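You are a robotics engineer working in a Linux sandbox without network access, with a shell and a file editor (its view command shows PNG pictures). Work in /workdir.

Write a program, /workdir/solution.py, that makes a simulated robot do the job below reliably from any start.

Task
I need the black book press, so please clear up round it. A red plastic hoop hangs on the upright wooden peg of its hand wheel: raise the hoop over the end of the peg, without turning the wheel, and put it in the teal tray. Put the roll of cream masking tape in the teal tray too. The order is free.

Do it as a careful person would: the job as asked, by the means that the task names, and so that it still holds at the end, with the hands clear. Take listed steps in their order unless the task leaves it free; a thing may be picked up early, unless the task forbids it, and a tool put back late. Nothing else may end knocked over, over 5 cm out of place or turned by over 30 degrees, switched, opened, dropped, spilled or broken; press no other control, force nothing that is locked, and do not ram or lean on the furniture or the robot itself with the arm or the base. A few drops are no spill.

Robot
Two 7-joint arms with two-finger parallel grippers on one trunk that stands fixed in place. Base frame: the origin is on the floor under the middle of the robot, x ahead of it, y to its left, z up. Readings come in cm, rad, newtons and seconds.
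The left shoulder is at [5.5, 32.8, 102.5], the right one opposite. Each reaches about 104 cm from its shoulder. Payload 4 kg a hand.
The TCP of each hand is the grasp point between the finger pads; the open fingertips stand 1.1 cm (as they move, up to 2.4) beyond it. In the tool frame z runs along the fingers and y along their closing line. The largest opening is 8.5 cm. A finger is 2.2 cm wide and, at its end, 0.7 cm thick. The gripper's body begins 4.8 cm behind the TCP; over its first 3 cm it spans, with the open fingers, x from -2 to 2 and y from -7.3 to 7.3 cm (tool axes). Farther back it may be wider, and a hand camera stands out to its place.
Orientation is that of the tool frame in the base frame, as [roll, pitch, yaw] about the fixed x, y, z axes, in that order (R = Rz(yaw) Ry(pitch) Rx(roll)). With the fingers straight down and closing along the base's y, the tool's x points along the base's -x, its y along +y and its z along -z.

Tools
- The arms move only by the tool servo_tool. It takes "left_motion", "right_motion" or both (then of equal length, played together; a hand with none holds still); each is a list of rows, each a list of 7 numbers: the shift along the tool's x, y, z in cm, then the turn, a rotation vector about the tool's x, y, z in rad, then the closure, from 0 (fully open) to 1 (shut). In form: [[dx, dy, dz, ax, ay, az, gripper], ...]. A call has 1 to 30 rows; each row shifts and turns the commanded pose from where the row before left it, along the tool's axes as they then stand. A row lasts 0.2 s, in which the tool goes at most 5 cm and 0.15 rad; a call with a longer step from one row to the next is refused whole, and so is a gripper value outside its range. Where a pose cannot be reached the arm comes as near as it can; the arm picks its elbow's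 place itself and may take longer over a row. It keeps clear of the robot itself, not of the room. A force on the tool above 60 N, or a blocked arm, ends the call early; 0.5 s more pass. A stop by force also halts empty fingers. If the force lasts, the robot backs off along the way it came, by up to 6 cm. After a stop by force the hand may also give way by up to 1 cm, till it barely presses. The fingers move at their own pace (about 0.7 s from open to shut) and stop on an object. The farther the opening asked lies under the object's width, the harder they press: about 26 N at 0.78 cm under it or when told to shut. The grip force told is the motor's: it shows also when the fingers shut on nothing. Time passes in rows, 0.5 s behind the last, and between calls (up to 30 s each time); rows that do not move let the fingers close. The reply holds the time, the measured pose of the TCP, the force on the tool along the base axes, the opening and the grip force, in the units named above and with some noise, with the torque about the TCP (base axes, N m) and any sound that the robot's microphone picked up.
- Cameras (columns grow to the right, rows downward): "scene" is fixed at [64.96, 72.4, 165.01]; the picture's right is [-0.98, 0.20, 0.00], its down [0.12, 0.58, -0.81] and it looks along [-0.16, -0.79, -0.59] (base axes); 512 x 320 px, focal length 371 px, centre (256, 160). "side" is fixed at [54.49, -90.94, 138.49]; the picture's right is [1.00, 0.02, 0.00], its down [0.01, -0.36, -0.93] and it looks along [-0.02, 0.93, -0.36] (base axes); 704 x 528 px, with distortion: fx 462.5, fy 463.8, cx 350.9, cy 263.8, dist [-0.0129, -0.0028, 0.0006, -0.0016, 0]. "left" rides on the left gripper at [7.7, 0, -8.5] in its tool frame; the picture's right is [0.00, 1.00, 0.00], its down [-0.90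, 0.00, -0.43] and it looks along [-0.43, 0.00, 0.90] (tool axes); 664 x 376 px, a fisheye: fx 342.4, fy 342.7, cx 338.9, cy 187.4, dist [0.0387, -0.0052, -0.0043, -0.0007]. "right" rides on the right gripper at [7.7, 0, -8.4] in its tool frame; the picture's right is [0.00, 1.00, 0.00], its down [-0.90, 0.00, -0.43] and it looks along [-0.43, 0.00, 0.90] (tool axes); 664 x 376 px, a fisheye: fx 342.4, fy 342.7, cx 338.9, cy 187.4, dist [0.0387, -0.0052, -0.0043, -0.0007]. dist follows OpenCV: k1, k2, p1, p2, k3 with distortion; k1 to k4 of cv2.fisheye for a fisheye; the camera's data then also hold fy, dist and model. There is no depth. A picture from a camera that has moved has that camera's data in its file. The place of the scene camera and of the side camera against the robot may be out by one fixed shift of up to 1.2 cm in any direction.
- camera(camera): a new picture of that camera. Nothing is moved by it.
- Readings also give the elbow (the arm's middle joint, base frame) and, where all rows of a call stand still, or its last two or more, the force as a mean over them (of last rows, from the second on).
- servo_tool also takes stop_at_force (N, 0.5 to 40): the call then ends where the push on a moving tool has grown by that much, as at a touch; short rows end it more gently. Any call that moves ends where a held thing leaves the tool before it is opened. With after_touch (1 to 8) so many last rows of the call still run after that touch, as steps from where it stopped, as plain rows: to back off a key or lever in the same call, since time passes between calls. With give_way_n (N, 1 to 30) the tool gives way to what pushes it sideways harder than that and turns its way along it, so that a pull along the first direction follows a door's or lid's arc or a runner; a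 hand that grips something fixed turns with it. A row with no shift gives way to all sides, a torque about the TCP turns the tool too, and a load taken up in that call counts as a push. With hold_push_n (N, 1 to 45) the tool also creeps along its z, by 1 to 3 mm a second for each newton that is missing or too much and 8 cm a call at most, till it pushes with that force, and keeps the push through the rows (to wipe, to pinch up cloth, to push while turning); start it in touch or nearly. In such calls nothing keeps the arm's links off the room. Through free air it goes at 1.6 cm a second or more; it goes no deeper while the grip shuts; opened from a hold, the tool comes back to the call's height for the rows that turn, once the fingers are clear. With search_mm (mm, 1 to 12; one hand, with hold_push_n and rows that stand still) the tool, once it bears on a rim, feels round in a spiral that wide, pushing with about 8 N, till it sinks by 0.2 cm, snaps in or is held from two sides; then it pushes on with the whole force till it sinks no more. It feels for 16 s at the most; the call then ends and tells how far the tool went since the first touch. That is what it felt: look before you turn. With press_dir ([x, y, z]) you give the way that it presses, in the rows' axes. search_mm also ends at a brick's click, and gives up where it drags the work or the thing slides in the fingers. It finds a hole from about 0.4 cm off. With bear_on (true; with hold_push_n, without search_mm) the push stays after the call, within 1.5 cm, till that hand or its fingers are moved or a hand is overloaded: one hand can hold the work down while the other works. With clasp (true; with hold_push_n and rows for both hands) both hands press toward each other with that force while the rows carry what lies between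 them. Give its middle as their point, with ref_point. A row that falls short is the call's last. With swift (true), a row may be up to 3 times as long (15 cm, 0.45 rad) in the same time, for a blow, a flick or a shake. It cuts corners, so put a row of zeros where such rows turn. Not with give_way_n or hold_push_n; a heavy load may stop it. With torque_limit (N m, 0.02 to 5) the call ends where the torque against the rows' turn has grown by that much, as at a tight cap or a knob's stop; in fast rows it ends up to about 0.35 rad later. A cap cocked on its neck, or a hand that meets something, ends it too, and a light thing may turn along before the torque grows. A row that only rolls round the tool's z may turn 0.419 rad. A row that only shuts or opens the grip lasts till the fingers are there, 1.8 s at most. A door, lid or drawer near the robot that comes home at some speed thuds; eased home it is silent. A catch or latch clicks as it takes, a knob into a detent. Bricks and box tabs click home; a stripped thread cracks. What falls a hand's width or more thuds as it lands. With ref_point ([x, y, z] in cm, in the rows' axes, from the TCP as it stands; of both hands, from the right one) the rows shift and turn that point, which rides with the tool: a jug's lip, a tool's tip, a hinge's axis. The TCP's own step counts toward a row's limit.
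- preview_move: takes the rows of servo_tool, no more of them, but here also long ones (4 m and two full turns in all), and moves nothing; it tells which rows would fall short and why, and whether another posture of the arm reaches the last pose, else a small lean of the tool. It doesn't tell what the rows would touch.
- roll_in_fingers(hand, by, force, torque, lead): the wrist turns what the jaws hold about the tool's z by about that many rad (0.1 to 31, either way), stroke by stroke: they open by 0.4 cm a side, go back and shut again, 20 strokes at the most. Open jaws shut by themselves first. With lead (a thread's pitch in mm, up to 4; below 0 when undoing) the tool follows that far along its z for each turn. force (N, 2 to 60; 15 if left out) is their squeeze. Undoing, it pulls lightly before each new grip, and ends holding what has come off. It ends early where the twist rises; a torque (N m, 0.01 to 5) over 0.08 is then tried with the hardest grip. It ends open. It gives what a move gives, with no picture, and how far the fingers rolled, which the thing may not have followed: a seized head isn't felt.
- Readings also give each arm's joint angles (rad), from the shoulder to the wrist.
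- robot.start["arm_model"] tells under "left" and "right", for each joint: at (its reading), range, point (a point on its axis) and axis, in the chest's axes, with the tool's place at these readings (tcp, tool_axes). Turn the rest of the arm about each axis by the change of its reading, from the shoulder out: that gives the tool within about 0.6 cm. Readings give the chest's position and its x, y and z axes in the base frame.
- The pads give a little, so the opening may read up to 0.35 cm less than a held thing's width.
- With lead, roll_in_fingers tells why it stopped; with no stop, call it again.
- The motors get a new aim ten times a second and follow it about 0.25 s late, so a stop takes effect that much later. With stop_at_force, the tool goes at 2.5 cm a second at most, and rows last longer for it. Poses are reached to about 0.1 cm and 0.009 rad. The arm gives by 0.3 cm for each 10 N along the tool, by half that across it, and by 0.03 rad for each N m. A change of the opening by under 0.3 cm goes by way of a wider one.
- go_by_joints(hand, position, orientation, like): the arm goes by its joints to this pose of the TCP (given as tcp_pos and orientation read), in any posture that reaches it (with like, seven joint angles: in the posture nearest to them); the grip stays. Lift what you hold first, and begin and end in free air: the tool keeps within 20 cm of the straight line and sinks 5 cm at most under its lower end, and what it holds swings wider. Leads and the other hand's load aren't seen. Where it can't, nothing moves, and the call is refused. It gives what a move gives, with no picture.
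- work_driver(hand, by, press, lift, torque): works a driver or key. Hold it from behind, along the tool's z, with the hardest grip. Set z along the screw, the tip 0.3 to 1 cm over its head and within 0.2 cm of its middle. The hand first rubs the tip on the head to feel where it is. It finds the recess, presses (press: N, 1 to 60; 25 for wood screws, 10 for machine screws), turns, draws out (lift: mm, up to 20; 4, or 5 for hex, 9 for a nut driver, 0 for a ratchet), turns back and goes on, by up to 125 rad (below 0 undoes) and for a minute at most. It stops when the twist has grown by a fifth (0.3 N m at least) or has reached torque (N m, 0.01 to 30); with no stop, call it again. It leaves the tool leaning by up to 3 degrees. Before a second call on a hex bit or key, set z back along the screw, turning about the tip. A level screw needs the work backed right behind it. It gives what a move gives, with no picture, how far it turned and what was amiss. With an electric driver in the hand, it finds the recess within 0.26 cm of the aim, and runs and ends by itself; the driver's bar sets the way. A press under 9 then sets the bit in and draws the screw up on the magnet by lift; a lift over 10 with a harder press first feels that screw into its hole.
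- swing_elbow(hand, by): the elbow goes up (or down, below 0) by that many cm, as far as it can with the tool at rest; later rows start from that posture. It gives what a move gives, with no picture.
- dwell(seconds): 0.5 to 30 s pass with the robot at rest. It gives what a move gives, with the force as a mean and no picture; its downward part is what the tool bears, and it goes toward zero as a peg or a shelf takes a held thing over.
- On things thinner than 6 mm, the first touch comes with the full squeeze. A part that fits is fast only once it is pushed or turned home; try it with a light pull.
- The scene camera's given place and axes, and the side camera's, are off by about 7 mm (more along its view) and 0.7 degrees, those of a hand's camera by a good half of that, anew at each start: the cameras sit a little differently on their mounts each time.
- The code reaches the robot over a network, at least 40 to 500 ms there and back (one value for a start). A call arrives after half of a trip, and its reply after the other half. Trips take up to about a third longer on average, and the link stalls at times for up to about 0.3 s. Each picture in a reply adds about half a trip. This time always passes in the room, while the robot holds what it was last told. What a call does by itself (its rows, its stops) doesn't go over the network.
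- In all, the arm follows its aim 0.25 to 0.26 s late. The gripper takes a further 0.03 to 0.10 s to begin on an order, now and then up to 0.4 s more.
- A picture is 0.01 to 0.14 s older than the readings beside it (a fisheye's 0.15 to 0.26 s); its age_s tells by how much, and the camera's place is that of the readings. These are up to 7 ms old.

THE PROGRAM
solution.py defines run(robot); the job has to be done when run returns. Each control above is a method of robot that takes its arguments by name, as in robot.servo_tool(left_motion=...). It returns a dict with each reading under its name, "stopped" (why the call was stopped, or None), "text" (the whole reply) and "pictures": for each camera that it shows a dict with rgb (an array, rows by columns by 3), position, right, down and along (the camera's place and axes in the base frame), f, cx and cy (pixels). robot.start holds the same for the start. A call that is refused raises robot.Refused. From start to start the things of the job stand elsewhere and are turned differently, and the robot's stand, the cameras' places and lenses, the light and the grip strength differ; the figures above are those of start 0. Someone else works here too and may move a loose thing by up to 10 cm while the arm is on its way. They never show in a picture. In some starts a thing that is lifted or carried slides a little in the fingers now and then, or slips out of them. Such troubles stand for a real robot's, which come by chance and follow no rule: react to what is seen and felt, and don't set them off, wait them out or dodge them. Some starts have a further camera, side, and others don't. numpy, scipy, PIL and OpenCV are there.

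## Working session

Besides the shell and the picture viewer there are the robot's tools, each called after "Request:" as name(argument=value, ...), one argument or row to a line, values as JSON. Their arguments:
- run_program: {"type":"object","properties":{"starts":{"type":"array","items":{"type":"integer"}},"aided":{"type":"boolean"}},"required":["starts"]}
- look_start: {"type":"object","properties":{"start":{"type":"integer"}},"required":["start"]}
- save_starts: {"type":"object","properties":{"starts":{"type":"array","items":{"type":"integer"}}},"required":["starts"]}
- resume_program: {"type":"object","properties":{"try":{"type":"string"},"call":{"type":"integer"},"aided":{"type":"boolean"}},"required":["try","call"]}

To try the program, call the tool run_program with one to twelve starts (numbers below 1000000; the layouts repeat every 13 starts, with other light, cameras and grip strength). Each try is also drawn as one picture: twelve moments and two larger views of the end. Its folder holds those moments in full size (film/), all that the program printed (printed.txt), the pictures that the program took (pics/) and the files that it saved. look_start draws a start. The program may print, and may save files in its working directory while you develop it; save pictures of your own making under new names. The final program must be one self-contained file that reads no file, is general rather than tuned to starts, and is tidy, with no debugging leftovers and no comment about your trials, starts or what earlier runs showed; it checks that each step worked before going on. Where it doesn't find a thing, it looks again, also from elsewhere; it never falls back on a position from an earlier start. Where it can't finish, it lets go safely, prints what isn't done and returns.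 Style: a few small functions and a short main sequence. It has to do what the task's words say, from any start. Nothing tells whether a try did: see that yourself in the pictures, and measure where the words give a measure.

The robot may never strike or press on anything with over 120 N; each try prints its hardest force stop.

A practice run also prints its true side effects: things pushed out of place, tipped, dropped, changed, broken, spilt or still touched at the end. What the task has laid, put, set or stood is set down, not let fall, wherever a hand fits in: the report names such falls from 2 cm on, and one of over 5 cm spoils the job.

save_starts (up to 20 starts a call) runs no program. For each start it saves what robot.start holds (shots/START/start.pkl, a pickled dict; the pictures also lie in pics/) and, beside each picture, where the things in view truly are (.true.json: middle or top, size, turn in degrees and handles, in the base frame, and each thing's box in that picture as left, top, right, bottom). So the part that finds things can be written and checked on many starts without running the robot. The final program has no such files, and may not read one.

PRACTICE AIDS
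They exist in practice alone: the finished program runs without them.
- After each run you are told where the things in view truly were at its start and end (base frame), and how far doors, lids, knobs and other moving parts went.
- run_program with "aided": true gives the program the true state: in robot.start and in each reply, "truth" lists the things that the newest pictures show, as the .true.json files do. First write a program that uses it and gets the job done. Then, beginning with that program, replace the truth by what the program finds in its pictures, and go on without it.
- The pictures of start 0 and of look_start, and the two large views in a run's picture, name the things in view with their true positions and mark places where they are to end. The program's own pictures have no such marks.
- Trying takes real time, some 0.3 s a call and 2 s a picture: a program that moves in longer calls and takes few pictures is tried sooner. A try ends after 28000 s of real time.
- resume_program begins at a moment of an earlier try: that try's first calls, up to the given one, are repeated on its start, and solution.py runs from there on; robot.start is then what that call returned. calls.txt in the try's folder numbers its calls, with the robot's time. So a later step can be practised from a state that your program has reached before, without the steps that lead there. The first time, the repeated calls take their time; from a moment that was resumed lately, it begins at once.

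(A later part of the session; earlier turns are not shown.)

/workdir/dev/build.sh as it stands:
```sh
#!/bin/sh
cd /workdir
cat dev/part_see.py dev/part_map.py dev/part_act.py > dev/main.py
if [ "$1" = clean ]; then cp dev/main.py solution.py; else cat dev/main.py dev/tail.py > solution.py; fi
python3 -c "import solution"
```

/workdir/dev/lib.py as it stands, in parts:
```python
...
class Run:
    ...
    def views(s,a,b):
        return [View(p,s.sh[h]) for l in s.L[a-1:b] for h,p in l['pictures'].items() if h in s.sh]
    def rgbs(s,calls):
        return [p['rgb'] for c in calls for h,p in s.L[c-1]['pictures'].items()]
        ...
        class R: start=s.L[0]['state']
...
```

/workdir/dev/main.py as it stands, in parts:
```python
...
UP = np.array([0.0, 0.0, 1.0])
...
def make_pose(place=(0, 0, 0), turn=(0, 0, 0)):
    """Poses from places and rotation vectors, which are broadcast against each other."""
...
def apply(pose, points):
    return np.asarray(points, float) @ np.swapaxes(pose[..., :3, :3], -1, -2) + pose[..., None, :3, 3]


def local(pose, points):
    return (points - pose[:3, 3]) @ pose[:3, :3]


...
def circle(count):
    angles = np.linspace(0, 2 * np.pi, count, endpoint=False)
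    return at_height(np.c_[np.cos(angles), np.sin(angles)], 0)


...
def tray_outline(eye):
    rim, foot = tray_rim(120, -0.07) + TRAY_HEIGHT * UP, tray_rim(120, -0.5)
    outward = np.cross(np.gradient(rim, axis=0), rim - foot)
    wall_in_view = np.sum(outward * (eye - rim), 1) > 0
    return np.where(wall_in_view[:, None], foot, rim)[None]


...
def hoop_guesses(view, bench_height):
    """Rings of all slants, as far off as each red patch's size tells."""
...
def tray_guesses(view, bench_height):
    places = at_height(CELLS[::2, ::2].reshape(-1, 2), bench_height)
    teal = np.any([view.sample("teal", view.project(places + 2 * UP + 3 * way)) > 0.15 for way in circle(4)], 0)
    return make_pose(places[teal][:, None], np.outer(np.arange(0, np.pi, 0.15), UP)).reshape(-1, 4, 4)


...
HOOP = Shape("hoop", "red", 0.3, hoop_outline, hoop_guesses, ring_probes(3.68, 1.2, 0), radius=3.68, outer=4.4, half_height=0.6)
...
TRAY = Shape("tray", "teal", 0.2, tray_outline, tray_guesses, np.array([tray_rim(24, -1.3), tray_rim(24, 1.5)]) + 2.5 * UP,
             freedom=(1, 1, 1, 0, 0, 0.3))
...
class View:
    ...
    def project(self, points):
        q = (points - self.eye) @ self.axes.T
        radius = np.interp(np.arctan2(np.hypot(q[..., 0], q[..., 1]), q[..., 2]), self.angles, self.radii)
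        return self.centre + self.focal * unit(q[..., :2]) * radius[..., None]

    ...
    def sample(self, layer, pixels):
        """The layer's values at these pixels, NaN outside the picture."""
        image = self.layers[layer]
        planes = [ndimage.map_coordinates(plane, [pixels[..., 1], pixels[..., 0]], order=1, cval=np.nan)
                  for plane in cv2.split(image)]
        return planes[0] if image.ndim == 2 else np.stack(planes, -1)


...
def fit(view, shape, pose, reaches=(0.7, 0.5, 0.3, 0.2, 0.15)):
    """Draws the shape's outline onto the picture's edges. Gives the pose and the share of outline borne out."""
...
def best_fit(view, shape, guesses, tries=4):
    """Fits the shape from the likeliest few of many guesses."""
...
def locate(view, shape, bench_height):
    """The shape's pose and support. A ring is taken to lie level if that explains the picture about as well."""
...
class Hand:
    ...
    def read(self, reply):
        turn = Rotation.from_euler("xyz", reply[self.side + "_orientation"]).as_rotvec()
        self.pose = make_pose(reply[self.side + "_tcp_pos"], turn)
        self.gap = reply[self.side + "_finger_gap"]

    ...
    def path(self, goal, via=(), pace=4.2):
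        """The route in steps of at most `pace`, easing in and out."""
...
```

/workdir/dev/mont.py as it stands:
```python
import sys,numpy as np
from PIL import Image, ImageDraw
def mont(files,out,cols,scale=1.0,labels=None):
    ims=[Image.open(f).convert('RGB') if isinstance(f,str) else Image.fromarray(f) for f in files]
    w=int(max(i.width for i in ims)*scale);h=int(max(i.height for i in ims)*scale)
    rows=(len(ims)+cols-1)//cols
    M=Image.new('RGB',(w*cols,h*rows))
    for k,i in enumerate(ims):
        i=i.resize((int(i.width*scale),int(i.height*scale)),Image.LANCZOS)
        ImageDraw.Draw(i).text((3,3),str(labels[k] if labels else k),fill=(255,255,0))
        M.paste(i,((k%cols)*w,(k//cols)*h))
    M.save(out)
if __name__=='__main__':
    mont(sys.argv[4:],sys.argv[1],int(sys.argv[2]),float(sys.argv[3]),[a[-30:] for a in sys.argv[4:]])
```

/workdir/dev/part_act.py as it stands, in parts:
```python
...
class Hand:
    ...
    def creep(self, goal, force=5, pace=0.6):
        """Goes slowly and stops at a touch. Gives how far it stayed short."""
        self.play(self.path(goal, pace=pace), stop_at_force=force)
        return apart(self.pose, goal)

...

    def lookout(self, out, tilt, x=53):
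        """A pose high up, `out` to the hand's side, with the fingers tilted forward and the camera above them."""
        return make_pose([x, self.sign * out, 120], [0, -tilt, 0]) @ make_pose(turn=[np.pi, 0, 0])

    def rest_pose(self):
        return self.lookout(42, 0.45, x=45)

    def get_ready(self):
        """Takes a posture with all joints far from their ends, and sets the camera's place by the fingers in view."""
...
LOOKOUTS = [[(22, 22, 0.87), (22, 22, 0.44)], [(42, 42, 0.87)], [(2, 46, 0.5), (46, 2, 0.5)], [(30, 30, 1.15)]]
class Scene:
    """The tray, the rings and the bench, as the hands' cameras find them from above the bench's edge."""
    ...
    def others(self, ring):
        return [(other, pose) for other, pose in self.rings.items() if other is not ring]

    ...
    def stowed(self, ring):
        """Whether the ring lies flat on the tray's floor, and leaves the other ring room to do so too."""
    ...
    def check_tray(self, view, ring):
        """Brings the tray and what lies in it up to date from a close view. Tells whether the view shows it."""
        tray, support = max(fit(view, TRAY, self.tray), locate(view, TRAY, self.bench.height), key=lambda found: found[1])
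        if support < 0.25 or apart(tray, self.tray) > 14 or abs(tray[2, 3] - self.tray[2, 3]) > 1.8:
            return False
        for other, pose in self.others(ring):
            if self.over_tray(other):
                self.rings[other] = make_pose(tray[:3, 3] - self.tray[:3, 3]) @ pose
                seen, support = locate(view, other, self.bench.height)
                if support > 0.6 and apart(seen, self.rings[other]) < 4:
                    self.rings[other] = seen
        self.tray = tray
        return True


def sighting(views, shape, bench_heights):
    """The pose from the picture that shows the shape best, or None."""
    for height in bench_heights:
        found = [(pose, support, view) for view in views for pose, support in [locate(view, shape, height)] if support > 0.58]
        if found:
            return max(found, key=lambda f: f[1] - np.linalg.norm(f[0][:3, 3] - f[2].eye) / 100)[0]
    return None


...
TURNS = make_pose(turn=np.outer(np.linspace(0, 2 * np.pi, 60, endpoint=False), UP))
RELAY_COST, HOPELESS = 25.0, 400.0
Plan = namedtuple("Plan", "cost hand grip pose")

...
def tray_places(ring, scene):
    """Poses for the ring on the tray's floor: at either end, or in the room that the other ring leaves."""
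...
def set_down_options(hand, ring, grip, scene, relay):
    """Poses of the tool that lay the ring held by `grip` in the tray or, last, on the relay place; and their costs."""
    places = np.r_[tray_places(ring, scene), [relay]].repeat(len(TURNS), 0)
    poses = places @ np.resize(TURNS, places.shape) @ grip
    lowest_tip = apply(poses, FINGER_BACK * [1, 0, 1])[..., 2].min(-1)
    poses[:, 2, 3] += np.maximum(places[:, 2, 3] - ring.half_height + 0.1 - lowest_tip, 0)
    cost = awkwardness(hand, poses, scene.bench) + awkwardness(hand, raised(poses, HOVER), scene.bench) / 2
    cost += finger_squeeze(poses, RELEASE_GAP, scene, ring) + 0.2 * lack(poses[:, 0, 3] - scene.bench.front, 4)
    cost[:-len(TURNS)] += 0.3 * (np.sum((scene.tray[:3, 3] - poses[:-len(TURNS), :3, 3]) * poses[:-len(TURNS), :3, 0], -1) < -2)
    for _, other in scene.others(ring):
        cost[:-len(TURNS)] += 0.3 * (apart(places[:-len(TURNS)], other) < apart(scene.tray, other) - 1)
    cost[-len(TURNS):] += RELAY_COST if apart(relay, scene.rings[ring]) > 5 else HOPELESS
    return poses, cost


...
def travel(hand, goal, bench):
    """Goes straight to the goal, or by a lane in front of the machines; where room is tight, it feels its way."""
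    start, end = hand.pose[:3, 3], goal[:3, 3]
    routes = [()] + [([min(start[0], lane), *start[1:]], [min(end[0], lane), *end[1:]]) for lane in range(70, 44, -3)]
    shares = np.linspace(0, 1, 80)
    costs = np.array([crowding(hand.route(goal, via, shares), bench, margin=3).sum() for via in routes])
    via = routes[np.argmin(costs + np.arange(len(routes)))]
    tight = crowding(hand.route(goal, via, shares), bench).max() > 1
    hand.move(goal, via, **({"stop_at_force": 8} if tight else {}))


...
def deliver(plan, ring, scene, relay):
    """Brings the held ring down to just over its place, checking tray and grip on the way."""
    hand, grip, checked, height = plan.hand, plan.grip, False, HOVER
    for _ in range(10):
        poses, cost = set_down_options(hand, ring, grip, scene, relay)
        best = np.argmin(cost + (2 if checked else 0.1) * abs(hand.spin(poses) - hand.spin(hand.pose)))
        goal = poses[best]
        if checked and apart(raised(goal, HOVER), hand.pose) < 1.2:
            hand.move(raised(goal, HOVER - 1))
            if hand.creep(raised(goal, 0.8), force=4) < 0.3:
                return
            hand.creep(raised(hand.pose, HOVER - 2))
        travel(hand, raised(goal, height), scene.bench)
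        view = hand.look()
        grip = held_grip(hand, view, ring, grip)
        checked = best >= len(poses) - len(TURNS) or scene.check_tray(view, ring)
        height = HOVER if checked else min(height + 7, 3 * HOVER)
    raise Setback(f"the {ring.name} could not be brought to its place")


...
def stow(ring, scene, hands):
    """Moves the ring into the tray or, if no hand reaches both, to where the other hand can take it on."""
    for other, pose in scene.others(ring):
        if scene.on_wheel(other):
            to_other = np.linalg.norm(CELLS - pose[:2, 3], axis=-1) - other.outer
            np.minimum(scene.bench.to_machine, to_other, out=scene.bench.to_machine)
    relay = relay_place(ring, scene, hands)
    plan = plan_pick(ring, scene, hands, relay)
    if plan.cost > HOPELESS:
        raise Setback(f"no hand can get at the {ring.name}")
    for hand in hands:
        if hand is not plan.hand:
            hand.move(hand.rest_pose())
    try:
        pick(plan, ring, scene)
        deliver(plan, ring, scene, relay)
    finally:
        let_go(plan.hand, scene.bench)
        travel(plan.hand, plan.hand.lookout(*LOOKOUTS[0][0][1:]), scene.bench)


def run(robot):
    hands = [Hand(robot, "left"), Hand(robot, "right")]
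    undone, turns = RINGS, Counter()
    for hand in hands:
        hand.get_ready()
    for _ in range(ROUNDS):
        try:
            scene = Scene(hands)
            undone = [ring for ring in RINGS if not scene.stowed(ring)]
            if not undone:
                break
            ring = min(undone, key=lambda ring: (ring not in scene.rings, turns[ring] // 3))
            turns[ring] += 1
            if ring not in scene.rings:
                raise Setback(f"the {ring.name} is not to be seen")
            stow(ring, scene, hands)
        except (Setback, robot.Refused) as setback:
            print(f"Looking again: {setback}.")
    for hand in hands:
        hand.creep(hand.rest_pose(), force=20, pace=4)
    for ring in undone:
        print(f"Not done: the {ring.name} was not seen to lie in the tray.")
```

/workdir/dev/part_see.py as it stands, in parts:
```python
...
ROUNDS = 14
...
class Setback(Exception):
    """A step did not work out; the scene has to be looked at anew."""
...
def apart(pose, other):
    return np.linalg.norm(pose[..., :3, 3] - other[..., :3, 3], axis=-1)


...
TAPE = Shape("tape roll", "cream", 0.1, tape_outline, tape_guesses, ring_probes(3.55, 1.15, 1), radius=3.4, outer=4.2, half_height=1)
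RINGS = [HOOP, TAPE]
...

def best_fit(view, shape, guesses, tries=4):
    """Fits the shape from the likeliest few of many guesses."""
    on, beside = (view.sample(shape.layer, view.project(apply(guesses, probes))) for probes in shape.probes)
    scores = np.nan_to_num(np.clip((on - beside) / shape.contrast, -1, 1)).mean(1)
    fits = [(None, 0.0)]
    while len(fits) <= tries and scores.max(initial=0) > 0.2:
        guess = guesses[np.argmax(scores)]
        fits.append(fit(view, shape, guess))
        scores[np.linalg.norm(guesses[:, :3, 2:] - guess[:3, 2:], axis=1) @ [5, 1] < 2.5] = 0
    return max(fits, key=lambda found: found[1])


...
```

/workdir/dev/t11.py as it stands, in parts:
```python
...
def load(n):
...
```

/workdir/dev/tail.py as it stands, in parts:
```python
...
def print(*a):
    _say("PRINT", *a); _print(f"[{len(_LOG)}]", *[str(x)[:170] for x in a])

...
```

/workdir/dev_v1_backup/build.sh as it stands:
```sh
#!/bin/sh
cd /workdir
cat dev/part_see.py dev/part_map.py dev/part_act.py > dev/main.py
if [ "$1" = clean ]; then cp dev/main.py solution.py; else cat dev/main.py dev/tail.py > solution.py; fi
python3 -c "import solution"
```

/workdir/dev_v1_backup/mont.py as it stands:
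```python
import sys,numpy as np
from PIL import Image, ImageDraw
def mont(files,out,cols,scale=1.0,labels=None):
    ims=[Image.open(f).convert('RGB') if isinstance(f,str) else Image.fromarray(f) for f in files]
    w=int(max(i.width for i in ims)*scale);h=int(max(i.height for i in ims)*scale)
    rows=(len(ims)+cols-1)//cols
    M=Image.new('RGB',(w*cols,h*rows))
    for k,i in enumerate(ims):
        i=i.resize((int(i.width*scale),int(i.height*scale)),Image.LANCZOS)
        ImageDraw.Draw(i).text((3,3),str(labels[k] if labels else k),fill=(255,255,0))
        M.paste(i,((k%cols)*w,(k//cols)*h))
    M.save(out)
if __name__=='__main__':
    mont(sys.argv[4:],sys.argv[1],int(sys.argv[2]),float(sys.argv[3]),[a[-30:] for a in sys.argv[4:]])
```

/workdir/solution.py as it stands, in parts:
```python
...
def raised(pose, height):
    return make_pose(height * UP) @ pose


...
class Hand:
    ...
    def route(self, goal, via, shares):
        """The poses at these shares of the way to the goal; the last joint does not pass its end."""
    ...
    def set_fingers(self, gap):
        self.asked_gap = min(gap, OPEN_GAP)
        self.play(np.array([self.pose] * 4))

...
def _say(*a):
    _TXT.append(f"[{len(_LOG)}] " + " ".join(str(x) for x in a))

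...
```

```bash
cd /workdir && cat > dev/t12.py <<'EOF'
from lib import *
import glob,re,os
ims=[];labels=[]
for d in sorted(glob.glob('/workdir/runs/009*')+glob.glob('/workdir/runs/010*')):
    name=os.path.basename(d); R=Run(name)
    txt=open(d+'/debug.txt').read().splitlines()
    for line in txt:
        m=re.match(r'\[(\d+)\]\s+see tray',line)
        if not m: continue
        c=int(m.group(1)); v=R.views(c,c)[0]
        t=None
        for k in range(c,0,-1):
            for tt in R.L[k-1]['state'].get('truth',[]):
                if 'tray' in tt['name'] and 'centre' in tt: t=tt
            if t: break
        T=make_pose(np.array(t['centre'])-1.75*UP,np.radians(t['yaw'] if 'yaw' in t else t['turn'])*UP)
        P=make_pose([.2,-.2,-.2])@T
        a,sa=fit(v,TRAY,P); b,sb=locate(v,TRAY,P[2,3])
        print(name,c,'fit %.2f'%sa,a[:3,3]-T[:3,3],'locate %.2f'%sb,b[:3,3]-T[:3,3])
        if max(sa,sb)<0.5 or sb<0.36:
            im=R.rgbs([c])[0].copy()
            for pose,col in((a,(255,255,0)),(b,(255,0,255))):
                for p in v.project(apply(pose,tray_outline(local(pose,v.eye))[0])): cv2.circle(im,tuple(int(x) for x in p),1,col,-1)
            ims.append(im);labels.append(f'{name} {c}')
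mont(ims,'/workdir/dev/m1.png',2,0.85,labels)
EOF
cd dev && python3 -c "
import pickle
L=pickle.load(open('/workdir/runs/010_start28/log.pkl','rb'))
print([t for t in L[59]['state']['truth'] if 'tray' in t['name']])"; python3 t12.py
```

```text
[{'name': 'finished tray', 'top': [63.0, -11.1, 86.4], 'size': [18.8, 9.8], 'yaw': 90.0}, {'name': 'finished tray', 'centre': [63.0, -11.1, 87.7], 'size': [20.0, 11.0, 3.5], 'yaw': 90.0, 'tilt': 0, 'foot_top_z': [86.0, 89.5]}]
009_start17 34 fit 0.77 [-0.25  0.06 -0.18] locate 0.77 [-0.25  0.06 -0.18]
009_start17 100 fit 0.56 [-0.11 -0.14 -0.03] locate 0.44 [ 0.12 -0.18 -0.31]
009_start19 34 fit 0.62 [0.   0.   0.06] locate 0.26 [ 0.36  0.47 -0.32]
009_start19 59 fit 0.53 [ 0.06 -0.21 -0.07] locate 0.30 [ 1.45 -1.93 -0.03]
009_start24 35 fit 0.66 [-0.05 -0.2  -0.24] locate 0.66 [-0.05 -0.2  -0.24]
009_start24 85 fit 0.50 [-0.02 -0.32 -0.04] locate 0.50 [-0.02 -0.32 -0.04]
009_start9 34 fit 0.60 [-0.22 -0.   -0.15] locate 0.60 [-0.22 -0.   -0.15]
009_start9 61 fit 0.52 [ 0.14 -0.23 -0.15] locate 0.38 [ 2.43  0.16 -0.  ]
010_start26 34 fit 0.70 [ 0.15 -0.13 -0.1 ] locate 0.70 [ 0.15 -0.13 -0.1 ]
010_start26 78 fit 0.65 [-0.23 -0.05 -0.17] locate 0.65 [-0.23 -0.05 -0.17]
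010_start27 34 fit 0.64 [ 0.04  0.   -0.18] locate 0.64 [ 0.04  0.   -0.18]
010_start27 78 fit 0.51 [ 0.16 -0.14 -0.1 ] locate 0.51 [ 0.16 -0.14 -0.1 ]
010_start28 34 fit 0.61 [ 0.15  0.1  -0.25] locate 0.61 [ 0.15  0.1  -0.25]
010_start28 60 fit 0.53 [ 0.2  -0.1  -0.14] locate 0.24 [ 0.19 -9.01 -0.09]
010_start29 34 fit 0.68 [ 0.11 -0.02 -0.13] locate 0.68 [ 0.11 -0.02 -0.13]
010_start29 59 fit 0.51 [-0.04  0.    0.1 ] locate 0.28 [ 2.02 -3.24  0.13]
010_start31 34 fit 0.71 [-0.09  0.1  -0.06] locate 0.71 [-0.09  0.1  -0.06]
010_start31 59 fit 0.60 [ 0.13 -0.18 -0.11] locate 0.54 [ 0.15 -0.18 -0.12]
010_start33 34 fit 0.86 [ 0.02 -0.05 -0.14] locate 0.86 [ 0.02 -0.05 -0.14]
010_start33 60 fit 0.55 [ 0.12 -0.04 -0.16] locate 0.55 [ 0.12 -0.04 -0.16]
010_start34 35 fit 0.62 [ 0.08 -0.07 -0.32] locate 0.62 [ 0.08 -0.07 -0.32]
010_start34 60 fit 0.57 [ 0.03  0.42 -0.37] locate 0.57 [ 0.03  0.42 -0.37]
010_start36 34 fit 0.77 [ 0.13  0.09 -0.1 ] locate 0.77 [ 0.13  0.09 -0.1 ]
010_start36 59 fit 0.59 [0.19 0.07 0.01] locate 0.58 [0.19 0.07 0.01]
010_start38 80 fit 0.55 [ 0.05 -0.1  -0.23] locate 0.56 [ 0.05 -0.1  -0.23]
010_start38 144 fit 0.46 [ 0.05 -0.38 -0.21] locate 0.42 [-0.58 -0.98 -0.83]
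```

View /workdir/dev/m1.png

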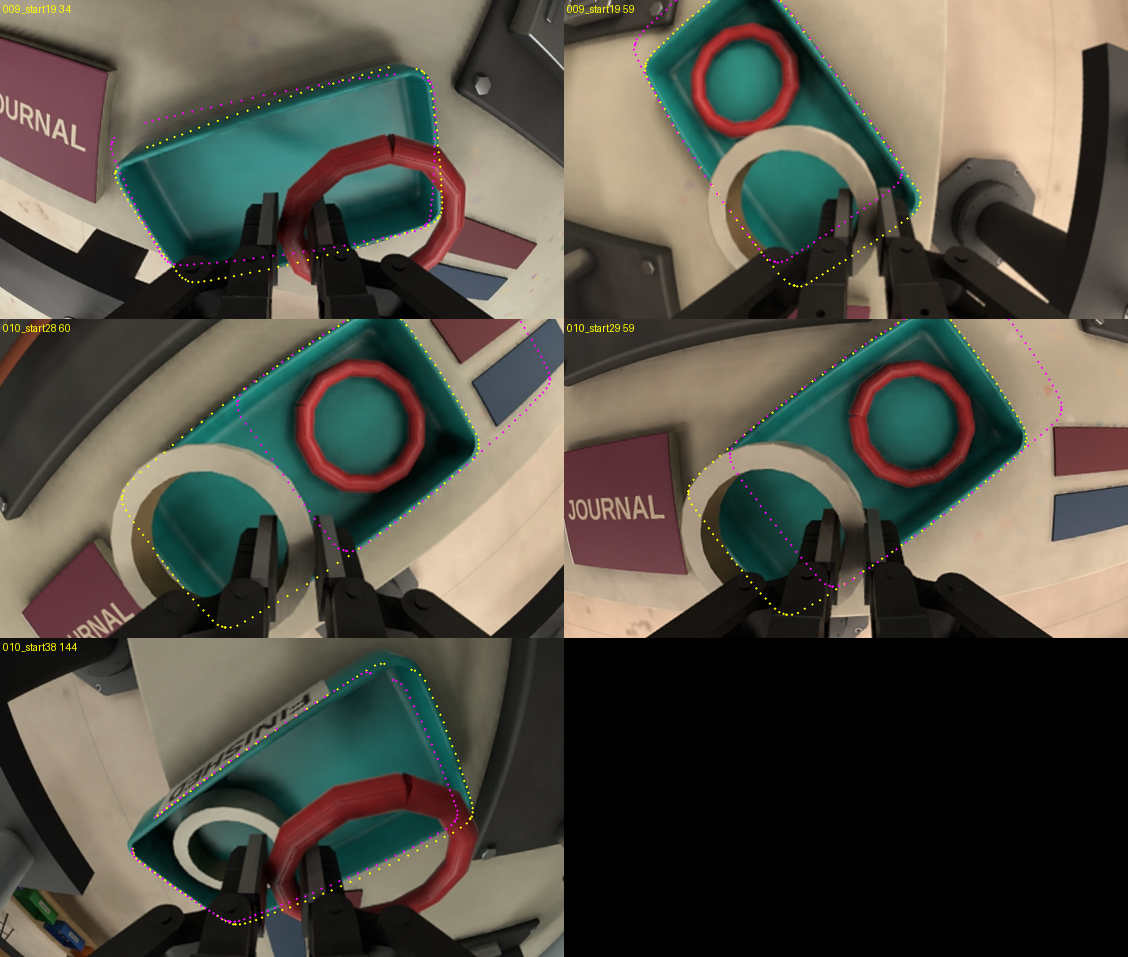

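```bash
cd /workdir/dev && cat > t13.py <<'EOF'
from lib import *
import glob,os
def allfits(view, shape, guesses, tries=4):
    on, beside = (view.sample(shape.layer, view.project(apply(guesses, probes))) for probes in shape.probes)
    scores = np.nan_to_num(np.clip((on - beside) / shape.contrast, -1, 1)).mean(1)
    fits=[]
    while len(fits) < tries and scores.max(initial=0) > 0.2:
        guess = guesses[np.argmax(scores)]
        fits.append(fit(view, shape, guess))
        scores[np.linalg.norm(guesses[:, :3, 2:] - guess[:3, 2:], axis=1) @ [5, 1] < 2.5] = 0
    return fits
for d in sorted(glob.glob('/workdir/runs/009*')+glob.glob('/workdir/runs/010*')):
    name=os.path.basename(d); R=Run(name)
    out=[]
    for v in R.views(15,22):
        fs=allfits(v,HOOP,hoop_guesses(v,86))
        out.append(' '.join('%d/%.2f'%(np.degrees(np.arccos(p[2,2])),s) for p,s in fs))
    print(name[4:],' | '.join(out))
EOF
python3 t13.py
cat > t14.py <<'EOF'
from lib import *
import glob,re,os,time
for d in sorted(glob.glob('/workdir/runs/009*')+glob.glob('/workdir/runs/010*')):
    name=os.path.basename(d); R=Run(name)
    for line in open(d+'/debug.txt').read().splitlines():
        m=re.match(r'\[(\d+)\]\s+see tray',line)
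        if not m: continue
        c=int(m.group(1)); v=R.views(c,c)[0]
        t=[tt for k in range(c) for tt in R.L[k]['state'].get('truth',[]) if 'tray' in tt['name'] and 'centre' in tt][-1]
        T=np.array(t['centre'])-1.75*UP
        G=tray_guesses(v,T[2]-0.2); out=[]
        for n in (4,10,20):
            t0=time.time(); b,sb=best_fit(v,TRAY,G,n); out.append('%.2f %.1f (%.1fs)'%(sb,np.linalg.norm(b[:2,3]-T[:2]),time.time()-t0))
        print(name,c,len(G),' | '.join(out))
EOF
python3 t14.py
```

```text
start17 39/0.87 39/0.88 39/0.87 39/0.88 | 39/0.89 38/0.88 39/0.88 39/0.88 | 33/0.60 34/0.59 29/0.45 32/0.56 | 39/0.65 67/0.57 39/0.65 39/0.64
start19 39/0.88 39/0.87 39/0.88 39/0.88 | 38/0.88 39/0.87 39/0.88 39/0.88 | 38/0.67 35/0.58 36/0.65 36/0.63 | 68/0.57 39/0.63 39/0.63 39/0.63
start24 39/0.88 39/0.88 39/0.87 39/0.88 | 38/0.88 38/0.88 38/0.88 38/0.88 | 38/0.65 34/0.56 37/0.66 77/0.40 | 70/0.55 39/0.66 39/0.65 39/0.47
start9 39/0.88 39/0.88 39/0.88 39/0.88 | 39/0.87 39/0.87 71/0.87 39/0.87 | 15/0.23 54/0.21 27/0.24 11/0.24 | 
start26 39/0.88 39/0.88 39/0.88 39/0.88 | 39/0.88 39/0.88 39/0.88 39/0.88 | 40/0.68 40/0.68 40/0.68 73/0.49 | 70/0.60 39/0.65 39/0.65 37/0.47
start27 41/0.34 41/0.35 40/0.33 | 39/0.86 39/0.85 39/0.85 39/0.86 |  | 
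start28 39/0.88 39/0.88 39/0.89 39/0.88 | 39/0.89 39/0.89 39/0.89 39/0.88 | 25/0.24 35/0.21 32/0.19 16/0.15 | 
start29 38/0.87 38/0.88 38/0.87 38/0.88 | 38/0.88 38/0.89 66/0.85 38/0.89 | 30/0.36 33/0.43 33/0.42 45/0.35 | 55/0.51 55/0.51 45/0.44 40/0.53
start31 39/0.88 39/0.88 39/0.88 39/0.88 | 38/0.90 38/0.90 70/0.90 38/0.90 | 19/0.24 36/0.27 53/0.29 27/0.28 | 
start33 39/0.88 39/0.88 39/0.88 39/0.88 | 38/0.87 39/0.86 38/0.86 74/0.87 | 17/0.20 16/0.31 15/0.19 | 
start34 38/0.87 38/0.88 38/0.87 38/0.87 | 39/0.88 39/0.88 39/0.88 39/0.88 | 35/0.62 36/0.64 27/0.44 35/0.58 | 68/0.54 40/0.58 69/0.56 41/0.60
start36 38/0.88 39/0.87 38/0.87 38/0.88 | 39/0.88 39/0.88 39/0.88 39/0.88 | 36/0.62 35/0.58 26/0.44 36/0.59 | 66/0.57 40/0.59 40/0.60 67/0.54
start38 39/0.88 39/0.88 39/0.88 39/0.88 | 38/0.90 73/0.90 38/0.89 38/0.89 | 14/0.21 15/0.24 44/0.17 36/0.21 | 
009_start17 34 13503 0.77 0.3 (0.5s) | 0.77 0.3 (0.7s) | 0.77 0.3 (1.1s)
009_start17 100 11067 0.44 0.2 (0.5s) | 0.44 0.2 (0.6s) | 0.44 0.2 (1.0s)
009_start19 34 13125 0.26 0.6 (0.5s) | 0.27 2.8 (0.7s) | 0.30 7.1 (1.0s)
009_start19 59 10353 0.30 2.4 (0.4s) | 0.33 6.7 (0.6s) | 0.33 6.7 (1.1s)
009_start24 35 14196 0.66 0.2 (0.6s) | 0.66 0.2 (0.9s) | 0.66 0.2 (1.1s)
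009_start24 85 10668 0.50 0.3 (0.4s) | 0.50 0.3 (0.7s) | 0.50 0.3 (1.1s)
009_start9 34 13461 0.60 0.2 (0.5s) | 0.60 0.2 (0.7s) | 0.60 0.2 (0.9s)
009_start9 61 12054 0.38 2.4 (0.5s) | 0.38 2.4 (0.6s) | 0.38 2.4 (0.9s)
010_start26 34 13083 0.70 0.2 (0.5s) | 0.70 0.2 (0.7s) | 0.70 0.2 (1.1s)
010_start26 78 12369 0.65 0.2 (0.6s) | 0.65 0.2 (0.8s) | 0.65 0.2 (1.0s)
010_start27 34 12432 0.64 0.0 (0.4s) | 0.64 0.0 (0.7s) | 0.64 0.0 (1.0s)
010_start27 78 11025 0.51 0.2 (0.5s) | 0.51 0.2 (0.7s) | 0.51 0.2 (1.0s)
010_start28 34 11865 0.61 0.2 (0.4s) | 0.61 0.2 (0.6s) | 0.61 0.2 (0.9s)
010_start28 60 11298 0.24 9.0 (0.4s) | 0.29 5.3 (0.5s) | 0.29 5.3 (1.0s)
010_start29 34 12327 0.68 0.1 (0.5s) | 0.68 0.1 (0.6s) | 0.68 0.1 (0.8s)
010_start29 59 11571 0.28 3.8 (0.4s) | 0.37 6.3 (0.6s) | 0.37 6.3 (1.0s)
010_start31 34 13104 0.71 0.1 (0.4s) | 0.71 0.1 (0.6s) | 0.71 0.1 (1.1s)
010_start31 59 11130 0.54 0.2 (0.4s) | 0.54 0.2 (0.5s) | 0.54 0.2 (0.8s)
010_start33 34 13650 0.86 0.1 (0.5s) | 0.86 0.1 (0.7s) | 0.86 0.1 (1.1s)
010_start33 60 10542 0.55 0.1 (0.4s) | 0.55 0.1 (0.5s) | 0.55 0.1 (0.9s)
010_start34 35 19299 0.62 0.1 (0.6s) | 0.62 0.1 (0.8s) | 0.62 0.1 (1.1s)
010_start34 60 11718 0.57 0.4 (0.4s) | 0.57 0.4 (0.6s) | 0.57 0.4 (1.0s)
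010_start36 34 12768 0.77 0.2 (0.5s) | 0.77 0.2 (0.6s) | 0.77 0.2 (1.0s)
010_start36 59 10605 0.58 0.2 (0.4s) | 0.58 0.2 (0.6s) | 0.58 0.2 (0.8s)
010_start38 80 11886 0.56 0.1 (0.4s) | 0.56 0.1 (0.7s) | 0.56 0.1 (1.1s)
010_start38 144 10920 0.42 1.1 (0.4s) | 0.47 0.4 (0.6s) | 0.47 0.4 (1.1s)
```

```bash
cd /workdir/dev && cat > t14.py <<'EOF'
from lib import *
import glob,re,os,time
def bf(view, shape, guesses, tries, rad, clipl):
    on, beside = (view.sample(shape.layer, view.project(apply(guesses, probes))) for probes in shape.probes)
    if clipl: on,beside=np.clip(on,0,shape.contrast),np.clip(beside,0,shape.contrast)*clipl
    scores = np.nan_to_num(np.clip((on - beside) / shape.contrast, -3, 1)).mean(1) if clipl else np.nan_to_num(np.clip((on - beside) / shape.contrast, -1, 1)).mean(1)
    fits = [(None, 0.0)]
    while len(fits) <= tries and scores.max(initial=0) > 0.2:
        guess = guesses[np.argmax(scores)]
        fits.append(fit(view, shape, guess))
        scores[np.linalg.norm(guesses[:, :3, 2:] - guess[:3, 2:], axis=1) @ [5, 1] < rad] = 0
    return max(fits, key=lambda found: found[1])
for d in sorted(glob.glob('/workdir/runs/009*')+glob.glob('/workdir/runs/010*')):
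    name=os.path.basename(d); R=Run(name)
    for line in open(d+'/debug.txt').read().splitlines():
        m=re.match(r'\[(\d+)\]\s+see tray',line)
        if not m: continue
        c=int(m.group(1)); v=R.views(c,c)[0]
        t=[tt for k in range(c) for tt in R.L[k]['state'].get('truth',[]) if 'tray' in tt['name'] and 'centre' in tt][-1]
        T=np.array(t['centre'])-1.75*UP
        G=tray_guesses(v,T[2]-0.2); out=[]
        for a in ((8,1.2,0),(16,1.2,0),(4,2.5,1),(8,1.2,1),(4,2.5,2),(8,1.2,2)):
            b,sb=bf(v,TRAY,G,*a); out.append('%.2f %.1f'%(sb,np.linalg.norm(b[:2,3]-T[:2])))
        print(name[4:],c,' | '.join(out))
EOF
python3 t14.py
```

```text
start17 34 0.77 0.3 | 0.77 0.3 | 0.77 0.3 | 0.77 0.3 | 0.77 0.3 | 0.77 0.3
start17 100 0.56 0.2 | 0.56 0.2 | 0.38 0.3 | 0.56 0.2 | 0.38 0.3 | 0.56 0.2
start19 34 0.53 0.1 | 0.53 0.1 | 0.64 0.0 | 0.64 0.0 | 0.51 0.4 | 0.51 0.4
start19 59 0.53 0.2 | 0.53 0.2 | 0.33 6.7 | 0.53 0.2 | 0.33 6.7 | 0.53 0.2
start24 35 0.68 0.2 | 0.68 0.2 | 0.66 0.2 | 0.68 0.2 | 0.66 0.2 | 0.68 0.2
start24 85 0.50 0.3 | 0.50 0.3 | 0.50 0.3 | 0.50 0.3 | 0.50 0.3 | 0.50 0.3
start9 34 0.60 0.2 | 0.60 0.2 | 0.60 0.2 | 0.60 0.2 | 0.60 0.2 | 0.60 0.2
start9 61 0.52 0.3 | 0.52 0.3 | 0.52 0.3 | 0.52 0.3 | 0.52 0.3 | 0.52 0.3
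start26 34 0.70 0.2 | 0.70 0.2 | 0.70 0.2 | 0.70 0.2 | 0.70 0.2 | 0.70 0.2
start26 78 0.65 0.2 | 0.65 0.2 | 0.65 0.2 | 0.65 0.2 | 0.65 0.2 | 0.65 0.2
start27 34 0.64 0.0 | 0.64 0.0 | 0.64 0.0 | 0.64 0.0 | 0.64 0.0 | 0.64 0.0
start27 78 0.51 0.2 | 0.51 0.2 | 0.50 0.2 | 0.50 0.2 | 0.50 0.2 | 0.50 0.2
start28 34 0.61 0.2 | 0.61 0.2 | 0.61 0.2 | 0.61 0.2 | 0.61 0.2 | 0.61 0.2
start28 60 0.24 9.0 | 0.29 5.3 | 0.14 1.2 | 0.28 3.1 | 0.14 1.2 | 0.28 3.1
start29 34 0.68 0.1 | 0.68 0.1 | 0.68 0.1 | 0.68 0.1 | 0.68 0.1 | 0.68 0.1
start29 59 0.51 0.0 | 0.51 0.0 | 0.51 0.0 | 0.51 0.0 | 0.51 0.0 | 0.51 0.0
start31 34 0.71 0.1 | 0.71 0.1 | 0.71 0.1 | 0.71 0.1 | 0.71 0.1 | 0.71 0.1
start31 59 0.60 0.2 | 0.60 0.2 | 0.60 0.2 | 0.60 0.2 | 0.60 0.2 | 0.60 0.2
start33 34 0.86 0.1 | 0.86 0.1 | 0.86 0.1 | 0.86 0.1 | 0.86 0.1 | 0.86 0.1
start33 60 0.55 0.1 | 0.55 0.1 | 0.30 1.7 | 0.55 0.1 | 0.38 6.7 | 0.55 0.1
start34 35 0.62 0.1 | 0.62 0.1 | 0.62 0.1 | 0.62 0.1 | 0.62 0.1 | 0.62 0.1
start34 60 0.57 0.4 | 0.57 0.4 | 0.57 0.4 | 0.57 0.4 | 0.56 0.3 | 0.57 0.4
start36 34 0.77 0.2 | 0.77 0.2 | 0.77 0.2 | 0.77 0.2 | 0.77 0.2 | 0.78 0.2
start36 59 0.58 0.2 | 0.58 0.2 | 0.58 0.2 | 0.58 0.2 | 0.58 0.2 | 0.58 0.2
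start38 80 0.56 0.1 | 0.56 0.1 | 0.56 0.1 | 0.56 0.1 | 0.56 0.1 | 0.56 0.1
start38 144 0.47 0.4 | 0.47 0.4 | 0.42 1.1 | 0.42 1.1 | 0.46 0.4 | 0.46 0.4
```

```bash
cd /workdir && cp -r dev dev_v2_backup && python3 - <<'EOF'
import re
def sub(path, old, new):
    s=open(path).read()
    assert s.count(old)==1, (path, old, s.count(old))
    open(path,'w').write(s.replace(old,new))
S='dev/part_see.py'; A='dev/part_act.py'
sub(S,'''def best_fit(view, shape, guesses, tries=4):
    """Fits the shape from the likeliest few of many guesses."""''','''def merit(found):
    """How good a fit is. A slanting ring looks the same at a second, steeper slant, so the flatter one wins."""
    pose, support = found
    return support + 0.2 * pose[2, 2]


def best_fit(view, shape, guesses, tries=8):
    """Fits the shape from the likeliest few of many guesses."""''')
sub(S,'''    fits = [(None, 0.0)]
    while len(fits) <= tries and''','''    fits = []
    while len(fits) < tries and''')
sub(S,'''@ [5, 1] < 2.5] = 0
    return max(fits, key=lambda found: found[1])''','''@ [5, 1] < 1.2] = 0
    return max(fits, key=merit, default=(None, 0.0))''')
sub(A,'''        found = [(pose, support, view) for view in views for pose, support in [locate(view, shape, height)] if support > 0.58]
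        if found:
            return max(found, key=lambda f: f[1] - np.linalg.norm(f[0][:3, 3] - f[2].eye) / 100)[0]
    return None''','''        found = {view: locate(view, shape, height) for view in views}
        rated = [(merit((pose, support)) - np.linalg.norm(pose[:3, 3] - view.eye) / 100, pose)
                 for view, (pose, support) in found.items() if support > 0.58]
        if rated:
            return max(rated, key=lambda entry: entry[0])[1]
    return None''')
sub(A,'''        if support < 0.25 or apart(tray''','''        if support < 0.35 or apart(tray''')
sub(A,'''    """Poses of the tool that lay the ring held by `grip` in the tray or, last, on the relay place; and their costs."""
    places = np.r_[tray_places(ring, scene), [relay]].repeat(len(TURNS), 0)
    poses = places @ np.resize(TURNS, places.shape) @ grip
''','''    """Poses of the tool that lay down the ring held by `grip`, their costs, and which of them are in the tray."""
    places = (np.r_[tray_places(ring, scene), [relay]][:, None] @ TURNS).reshape(-1, 4, 4)
    poses, in_tray = places @ grip, apart(places, relay) > 0
''')
sub(A,'''    cost[:-len(TURNS)] += 0.3 * (np.sum((scene.tray[:3, 3] - poses[:-len(TURNS), :3, 3]) * poses[:-len(TURNS), :3, 0], -1) < -2)
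    for _, other in scene.others(ring):
        cost[:-len(TURNS)] += 0.3 * (apart(places[:-len(TURNS)], other) < apart(scene.tray, other) - 1)
    cost[-len(TURNS):] += RELAY_COST if apart(relay, scene.rings[ring]) > 5 else HOPELESS
    return poses, cost
''','''    camera_averted = np.sum((scene.tray[:3, 3] - poses[:, :3, 3]) * poses[:, :3, 0], -1) < -2
    near_other = sum(apart(places, other) < apart(scene.tray, other) - 1 for _, other in scene.others(ring))
    relay_cost = RELAY_COST if apart(relay, scene.rings[ring]) > 5 else HOPELESS
    return poses, cost + np.where(in_tray, 0.3 * camera_averted + 0.3 * near_other, relay_cost), in_tray
''')
sub(A,'''        poses, cost = set_down_options(hand, ring, grip, scene, relay)''','''        poses, cost, in_tray = set_down_options(hand, ring, grip, scene, relay)''')
sub(A,'''best >= len(poses) - len(TURNS) or scene''','''not in_tray[best] or scene''')
sub(A,'''    routes = [()] + [([min(start[0], lane), *start[1:]], [min(end[0], lane), *end[1:]]) for lane in range(70, 44, -3)]''',
'''    routes = [()] + [([min(start[0], lane), *start[1:]], [min(end[0], lane), *end[1:]]) for lane in LANES]''')
sub(A,'''RELAY_COST, HOPELESS = 25.0, 400.0
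''','''LANES = range(70, 44, -3)  # how far ahead of the robot a hand may cross the bench
RELAY_COST, HOPELESS = 25.0, 400.0
''')
sub(A,'''    def lookout(self, out, tilt, x=53):''','''    def lookout(self, out=22, tilt=0.87, x=53):''')
sub(A,'''plan.hand.lookout(*LOOKOUTS[0][0][1:])''','''plan.hand.lookout()''')
s=open(A).read()
s=s[:s.index('def run(robot):')]+'''def clear_up(robot, hands):
    """Looks and stows a ring, over and over, until both are seen to lie in the tray. Gives those that do not."""
    undone, turns = RINGS, Counter()
    for _ in range(ROUNDS):
        try:
            scene = Scene(hands)
            undone = [ring for ring in RINGS if not scene.stowed(ring)]
            if not undone:
                break
            ring = min(undone, key=lambda ring: (ring not in scene.rings, turns[ring] // 3))
            turns[ring] += 1
            if ring not in scene.rings:
                raise Setback(f"the {ring.name} is not to be seen")
            stow(ring, scene, hands)
        except (Setback, robot.Refused) as setback:
            print(f"Looking again: {setback}.")
    return undone


def run(robot):
    hands, undone = [Hand(robot, "left"), Hand(robot, "right")], RINGS
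    try:
        for hand in hands:
            hand.get_ready()
        undone = clear_up(robot, hands)
        for hand in hands:
            hand.creep(hand.rest_pose(), force=20, pace=4)
    except (Setback, robot.Refused) as setback:
        print(f"Stopping: {setback}.")
    for ring in undone:
        print(f"Not done: the {ring.name} was not seen to lie in the tray.")
'''
open(A,'w').write(s)
EOF
dev/build.sh && cd dev && cat > t15.py <<'EOF'
from lib import *
import glob,re,os,time
# replay every logged survey and close look with the current code; print only misfits
worst={}
for d in sorted(glob.glob('/workdir/runs/009*')+glob.glob('/workdir/runs/010*')):
    name=os.path.basename(d); R=Run(name)
    def truth(c,n):
        for k in range(c,0,-1):
            for t in R.L[k-1]['state'].get('truth',[]):
                if n in t['name'] and 'centre' in t: return np.array(t['centre'])-(1.75*UP if n=='tray' else 0),t['tilt']
    for line in open(d+'/debug.txt').read().splitlines():
        m=re.match(r'\[(\d+)\]\s+(see|survey 4) (hoop|tape|tray)',line)
        if not m: continue
        c=int(m.group(1)); shape={'hoop':HOOP,'tape':TAPE,'tray':TRAY}[m.group(3)]
        t0=time.time()
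        if m.group(2)=='see': p,s=locate(R.views(c,c)[0],shape,85.8)
        else: p,s=sighting(R.views(c-7,c),shape,[85.8]),1
        T,tilt=truth(c,m.group(3))
        e=np.linalg.norm(p[:3,3]-T) if p is not None else 99; et=abs(np.degrees(np.arccos(min(1,p[2,2])))-tilt) if p is not None else 99
        worst.setdefault(m.group(2)+m.group(3),[]).append((e,et,s,time.time()-t0))
        if e>0.7 or et>6: print(name,line[:30],e,et,s)
for k,v in worst.items(): v=np.array(v); print(k,len(v),'mean',v.mean(0),'max',v.max(0),'minsup',v[:,2].min())
EOF
python3 t15.py
```

```text
010_start26 [50] survey 4 tape roll: 1.00  0.733839776120226 0.0 1
010_start26 [69] survey 4 tape roll: 1.00  0.7541001379976751 0.0 1
010_start28 [22] survey 4 tape roll: 1.00  0.8272688665209774 0.0 1
010_start28 [50] survey 4 tape roll: 1.00  0.7540018899694726 0.0 1
010_start28 [60]   see tray: 0.25 at [ 63. 9.017683022557957 1.7075472925031877e-06 0.25
010_start31 [75] survey 4 tape roll: 1.00  0.7380612058597882 0.0 1
010_start34 [60]   see hoop: none 10.646596522424169 29.898256194929846 0.4583333333333333
010_start34 [76] survey 4 tape roll: 1.00  0.7466322185370333 0.0 1
survey 4tray 49 mean [0.3  0.   1.   2.71] max [0.54 0.   1.   3.33] minsup 1.0
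survey 4hoop 49 mean [0.27 0.12 1.   0.98] max [0.58 0.74 1.   1.57] minsup 1.0
survey 4tape 49 mean [0.48 0.   1.   3.54] max [0.83 0.   1.   4.49] minsup 1.0
seehoop 30 mean [0.56 1.15 0.87 0.35] max [10.65 29.9   1.    0.52] minsup 0.3680555555555556
seetray 26 mean [0.59 0.   0.6  0.6 ] max [9.02 0.   0.86 0.95] minsup 0.25
seetape 19 mean [0.21 0.   0.95 0.72] max [0.32 0.   0.99 0.86] minsup 0.7083333333333334
```

```bash
cd /workdir && cat > dev/sabotage.py <<'EOF'


# ---- development only: lets a ring fall at a chosen moment to exercise the recovery
_SCEN = "@SCEN@"
_done = []
def _drop(hand):
    if _done: return
    _done.append(1); _say("FORCED DROP at", hand.pose[:3, 3])
    hand.set_fingers(4.0); hand.set_fingers(0)

_held_grip2, _move2, _creep2 = held_grip, Hand.move, Hand.creep
def _held(hand, view, ring, grip):
    g = _held_grip2(hand, view, ring, grip)
    if _SCEN == "over_tray_" + ring.name.split()[0]: _drop(hand)
    return g
held_grip = _held
def _mv(self, goal, *a, **k):
    stack = [f.function for f in _inspect.stack(0)[1:3]]
    if stack[0] == "lift_off_peg" and _SCEN == "top": _drop(self)
    if stack[:2] == ["travel", "deliver"] and _SCEN == "midway" and not _done:
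        _move2(self, self.route(goal, (), np.array([0, 0.5]))[1]); _drop(self)
    _move2(self, goal, *a, **k)
    if stack[0] == "lift_off_peg" and _SCEN == "back": _drop(self)
Hand.move = _mv
def _cr(self, goal, *a, **k):
    if _inspect.stack(0)[1].function == "lift_off_peg" and _SCEN == "low" and apart(goal, self.pose) > 5 and not _done:
        _creep2(self, raised(self.pose, 4)); _drop(self)
    return _creep2(self, goal, *a, **k)
Hand.creep = _cr
EOF
cat > dev/build_sab.sh <<'EOF'
#!/bin/sh
cd /workdir && dev/build.sh && sed "s/@SCEN@/$1/" dev/sabotage.py >> solution.py && python3 -c "import solution"
EOF
chmod +x dev/build_sab.sh && dev/build_sab.sh over_tray_hoop
```

```text
(no output)
```

Request:
run_program(
  starts=[29,38],
  aided=true,
)

```text
start 29: the program ran to its end; ended at 253 s after 103 calls; force stops 0; side effects: none; picture: runs/011_start29/film.png
truly, at the start (base frame, cm): plastic hoop middle [69.6, -8.0, 111.2], turned 90.0 degrees; finished tray top [59.5, -21.1, 86.4], turned 123.0 degrees; masking tape roll middle [72.1, 12.6, 87.0], turned 116.0 degrees; binding wire middle [53.8, 37.1, 86.5], turned -90.0 degrees; leather bookmark middle [53.8, -43.9, 86.1], turned -90.0 degrees; binding wire middle [57.3, 37.1, 86.5], turned -90.0 degrees; leather bookmark middle [59.3, -43.9, 86.1], turned -90.0 degrees; finished tray middle [59.5, -21.1, 87.7], turned 123.0 degrees; song page block middle [55.3, 56.1, 86.2], turned -90.0 degrees
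truly, at the end (base frame, cm): plastic hoop middle [62.1, -25.0, 87.0], turned 107.0 degrees; finished tray top [59.5, -21.1, 86.4], turned 123.0 degrees; masking tape roll middle [57.1, -17.1, 87.4], turned 105.0 degrees; binding wire middle [53.8, 37.1, 86.5], turned -90.0 degrees; leather bookmark middle [53.8, -43.9, 86.1], turned -90.0 degrees; binding wire middle [57.3, 37.1, 86.5], turned -90.0 degrees; leather bookmark middle [59.3, -43.9, 86.1], turned -90.0 degrees; song page block middle [55.3, 56.1, 86.2], turned -90.0 degrees; hot foil stamper lever middle [82.4, -52.0, 116.9], turned to -0.0 degrees (shut 0.0, open 70.0); wire closer lever middle [85.1, 40.0, 114.8], turned to -0.0 degrees (shut 0.0, open 60.0); finished tray middle [59.5, -21.1, 87.7], turned 123.0 degrees; hot foil stamper ram middle [79.3, -52.0, 95.3], slid to 0.0 (shut 0.0, open 3.4); wire closer ram middle [82.3, 40.0, 95.9], slid to 0.0 (shut 0.0, open 3.2)
truly, parts that move: wire closer lever turns from 0 (shut) to 60 (open) degrees: -0 at the start, -0 to -0 on the way, -0 at the end; wire closer ram slides from 0 (shut) to 32 (open) mm: 0 at the start, 0 to 0 on the way, 0 at the end; hot foil stamper lever turns from 0 (shut) to 70 (open) degrees: -0 at the start, -0 to -0 on the way, -0 at the end; hot foil stamper ram slides from 0 (shut) to 34 (open) mm: 0 at the start, 0 to 0 on the way, 0 at the end; book press crank wheel turns from 0 (shut) to 1080 (open) degrees: 0 at the start, 0 to 0 on the way, 0 at the end; book press platen slides from 0 (shut) to 59 (open) mm: 0 at the start, 0 to 0 on the way, 0 at the end; book press rubber pad slides from 0 (shut) to 12 (open) mm: -0 at the start, -0 to -0 on the way, -0 at the end

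start 38: the program ran to its end; ended at 251 s after 103 calls; force stops 0; side effects: none; picture: runs/011_start38/film.png
truly, at the start (base frame, cm): plastic hoop middle [74.6, -8.0, 111.2], turned 90.0 degrees; finished tray top [60.6, -17.2, 86.4], turned -149.0 degrees; masking tape roll middle [69.0, 51.4, 87.0], turned -6.0 degrees; leather bookmark middle [58.8, -34.4, 86.1], turned -90.0 degrees; binding wire middle [58.8, 46.6, 86.5], turned -90.0 degrees; leather bookmark middle [64.3, -34.4, 86.1], turned -90.0 degrees; finished tray middle [60.6, -17.2, 87.7], turned -149.0 degrees; binding wire middle [62.3, 46.6, 86.5], turned -90.0 degrees; glued journal middle [62.3, 9.6, 86.7], turned -90.0 degrees
truly, at the end (base frame, cm): plastic hoop middle [56.5, -19.5, 87.0], turned -2.0 degrees; finished tray top [60.7, -17.1, 86.4], turned -149.0 degrees; masking tape roll middle [64.6, -14.8, 87.4], turned -5.0 degrees; binding wire middle [58.8, 46.6, 86.5], turned -90.0 degrees; leather bookmark middle [58.8, -34.4, 86.1], turned -90.0 degrees; binding wire middle [62.3, 46.6, 86.5], turned -90.0 degrees; leather bookmark middle [64.3, -34.4, 86.1], turned -90.0 degrees; hot foil stamper lever middle [87.4, -52.0, 116.9], turned to -0.0 degrees (shut 0.0, open 70.0); song page block middle [60.3, 65.6, 86.2], turned -90.0 degrees; finished tray middle [60.7, -17.1, 87.7], turned -149.0 degrees
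truly, parts that move: hot foil stamper lever turns from 0 (shut) to 70 (open) degrees: -0 at the start, -0 to -0 on the way, -0 at the end; wire closer lever turns from 0 (shut) to 60 (open) degrees: -0 at the start, -0 to -0 on the way, -0 at the end; book press crank wheel turns from 0 (shut) to 1080 (open) degrees: 0 at the start, 0 to 0 on the way, 0 at the end; book press platen slides from 0 (shut) to 59 (open) mm: 0 at the start, 0 to 0 on the way, 0 at the end; book press rubber pad slides from 0 (shut) to 12 (open) mm: -0 at the start, -0 to -0 on the way, -0 at the end; hot foil stamper ram slides from 0 (shut) to 34 (open) mm: 0 at the start, 0 to 0 on the way, 0 at the end; wire closer ram slides from 0 (shut) to 32 (open) mm: 0 at the start, 0 to 0 on the way, 0 at the end; page punch ram slides from 0 (shut) to 27 (open) mm: 0 at the start, 0 to 0 on the way, 0 at the end
```

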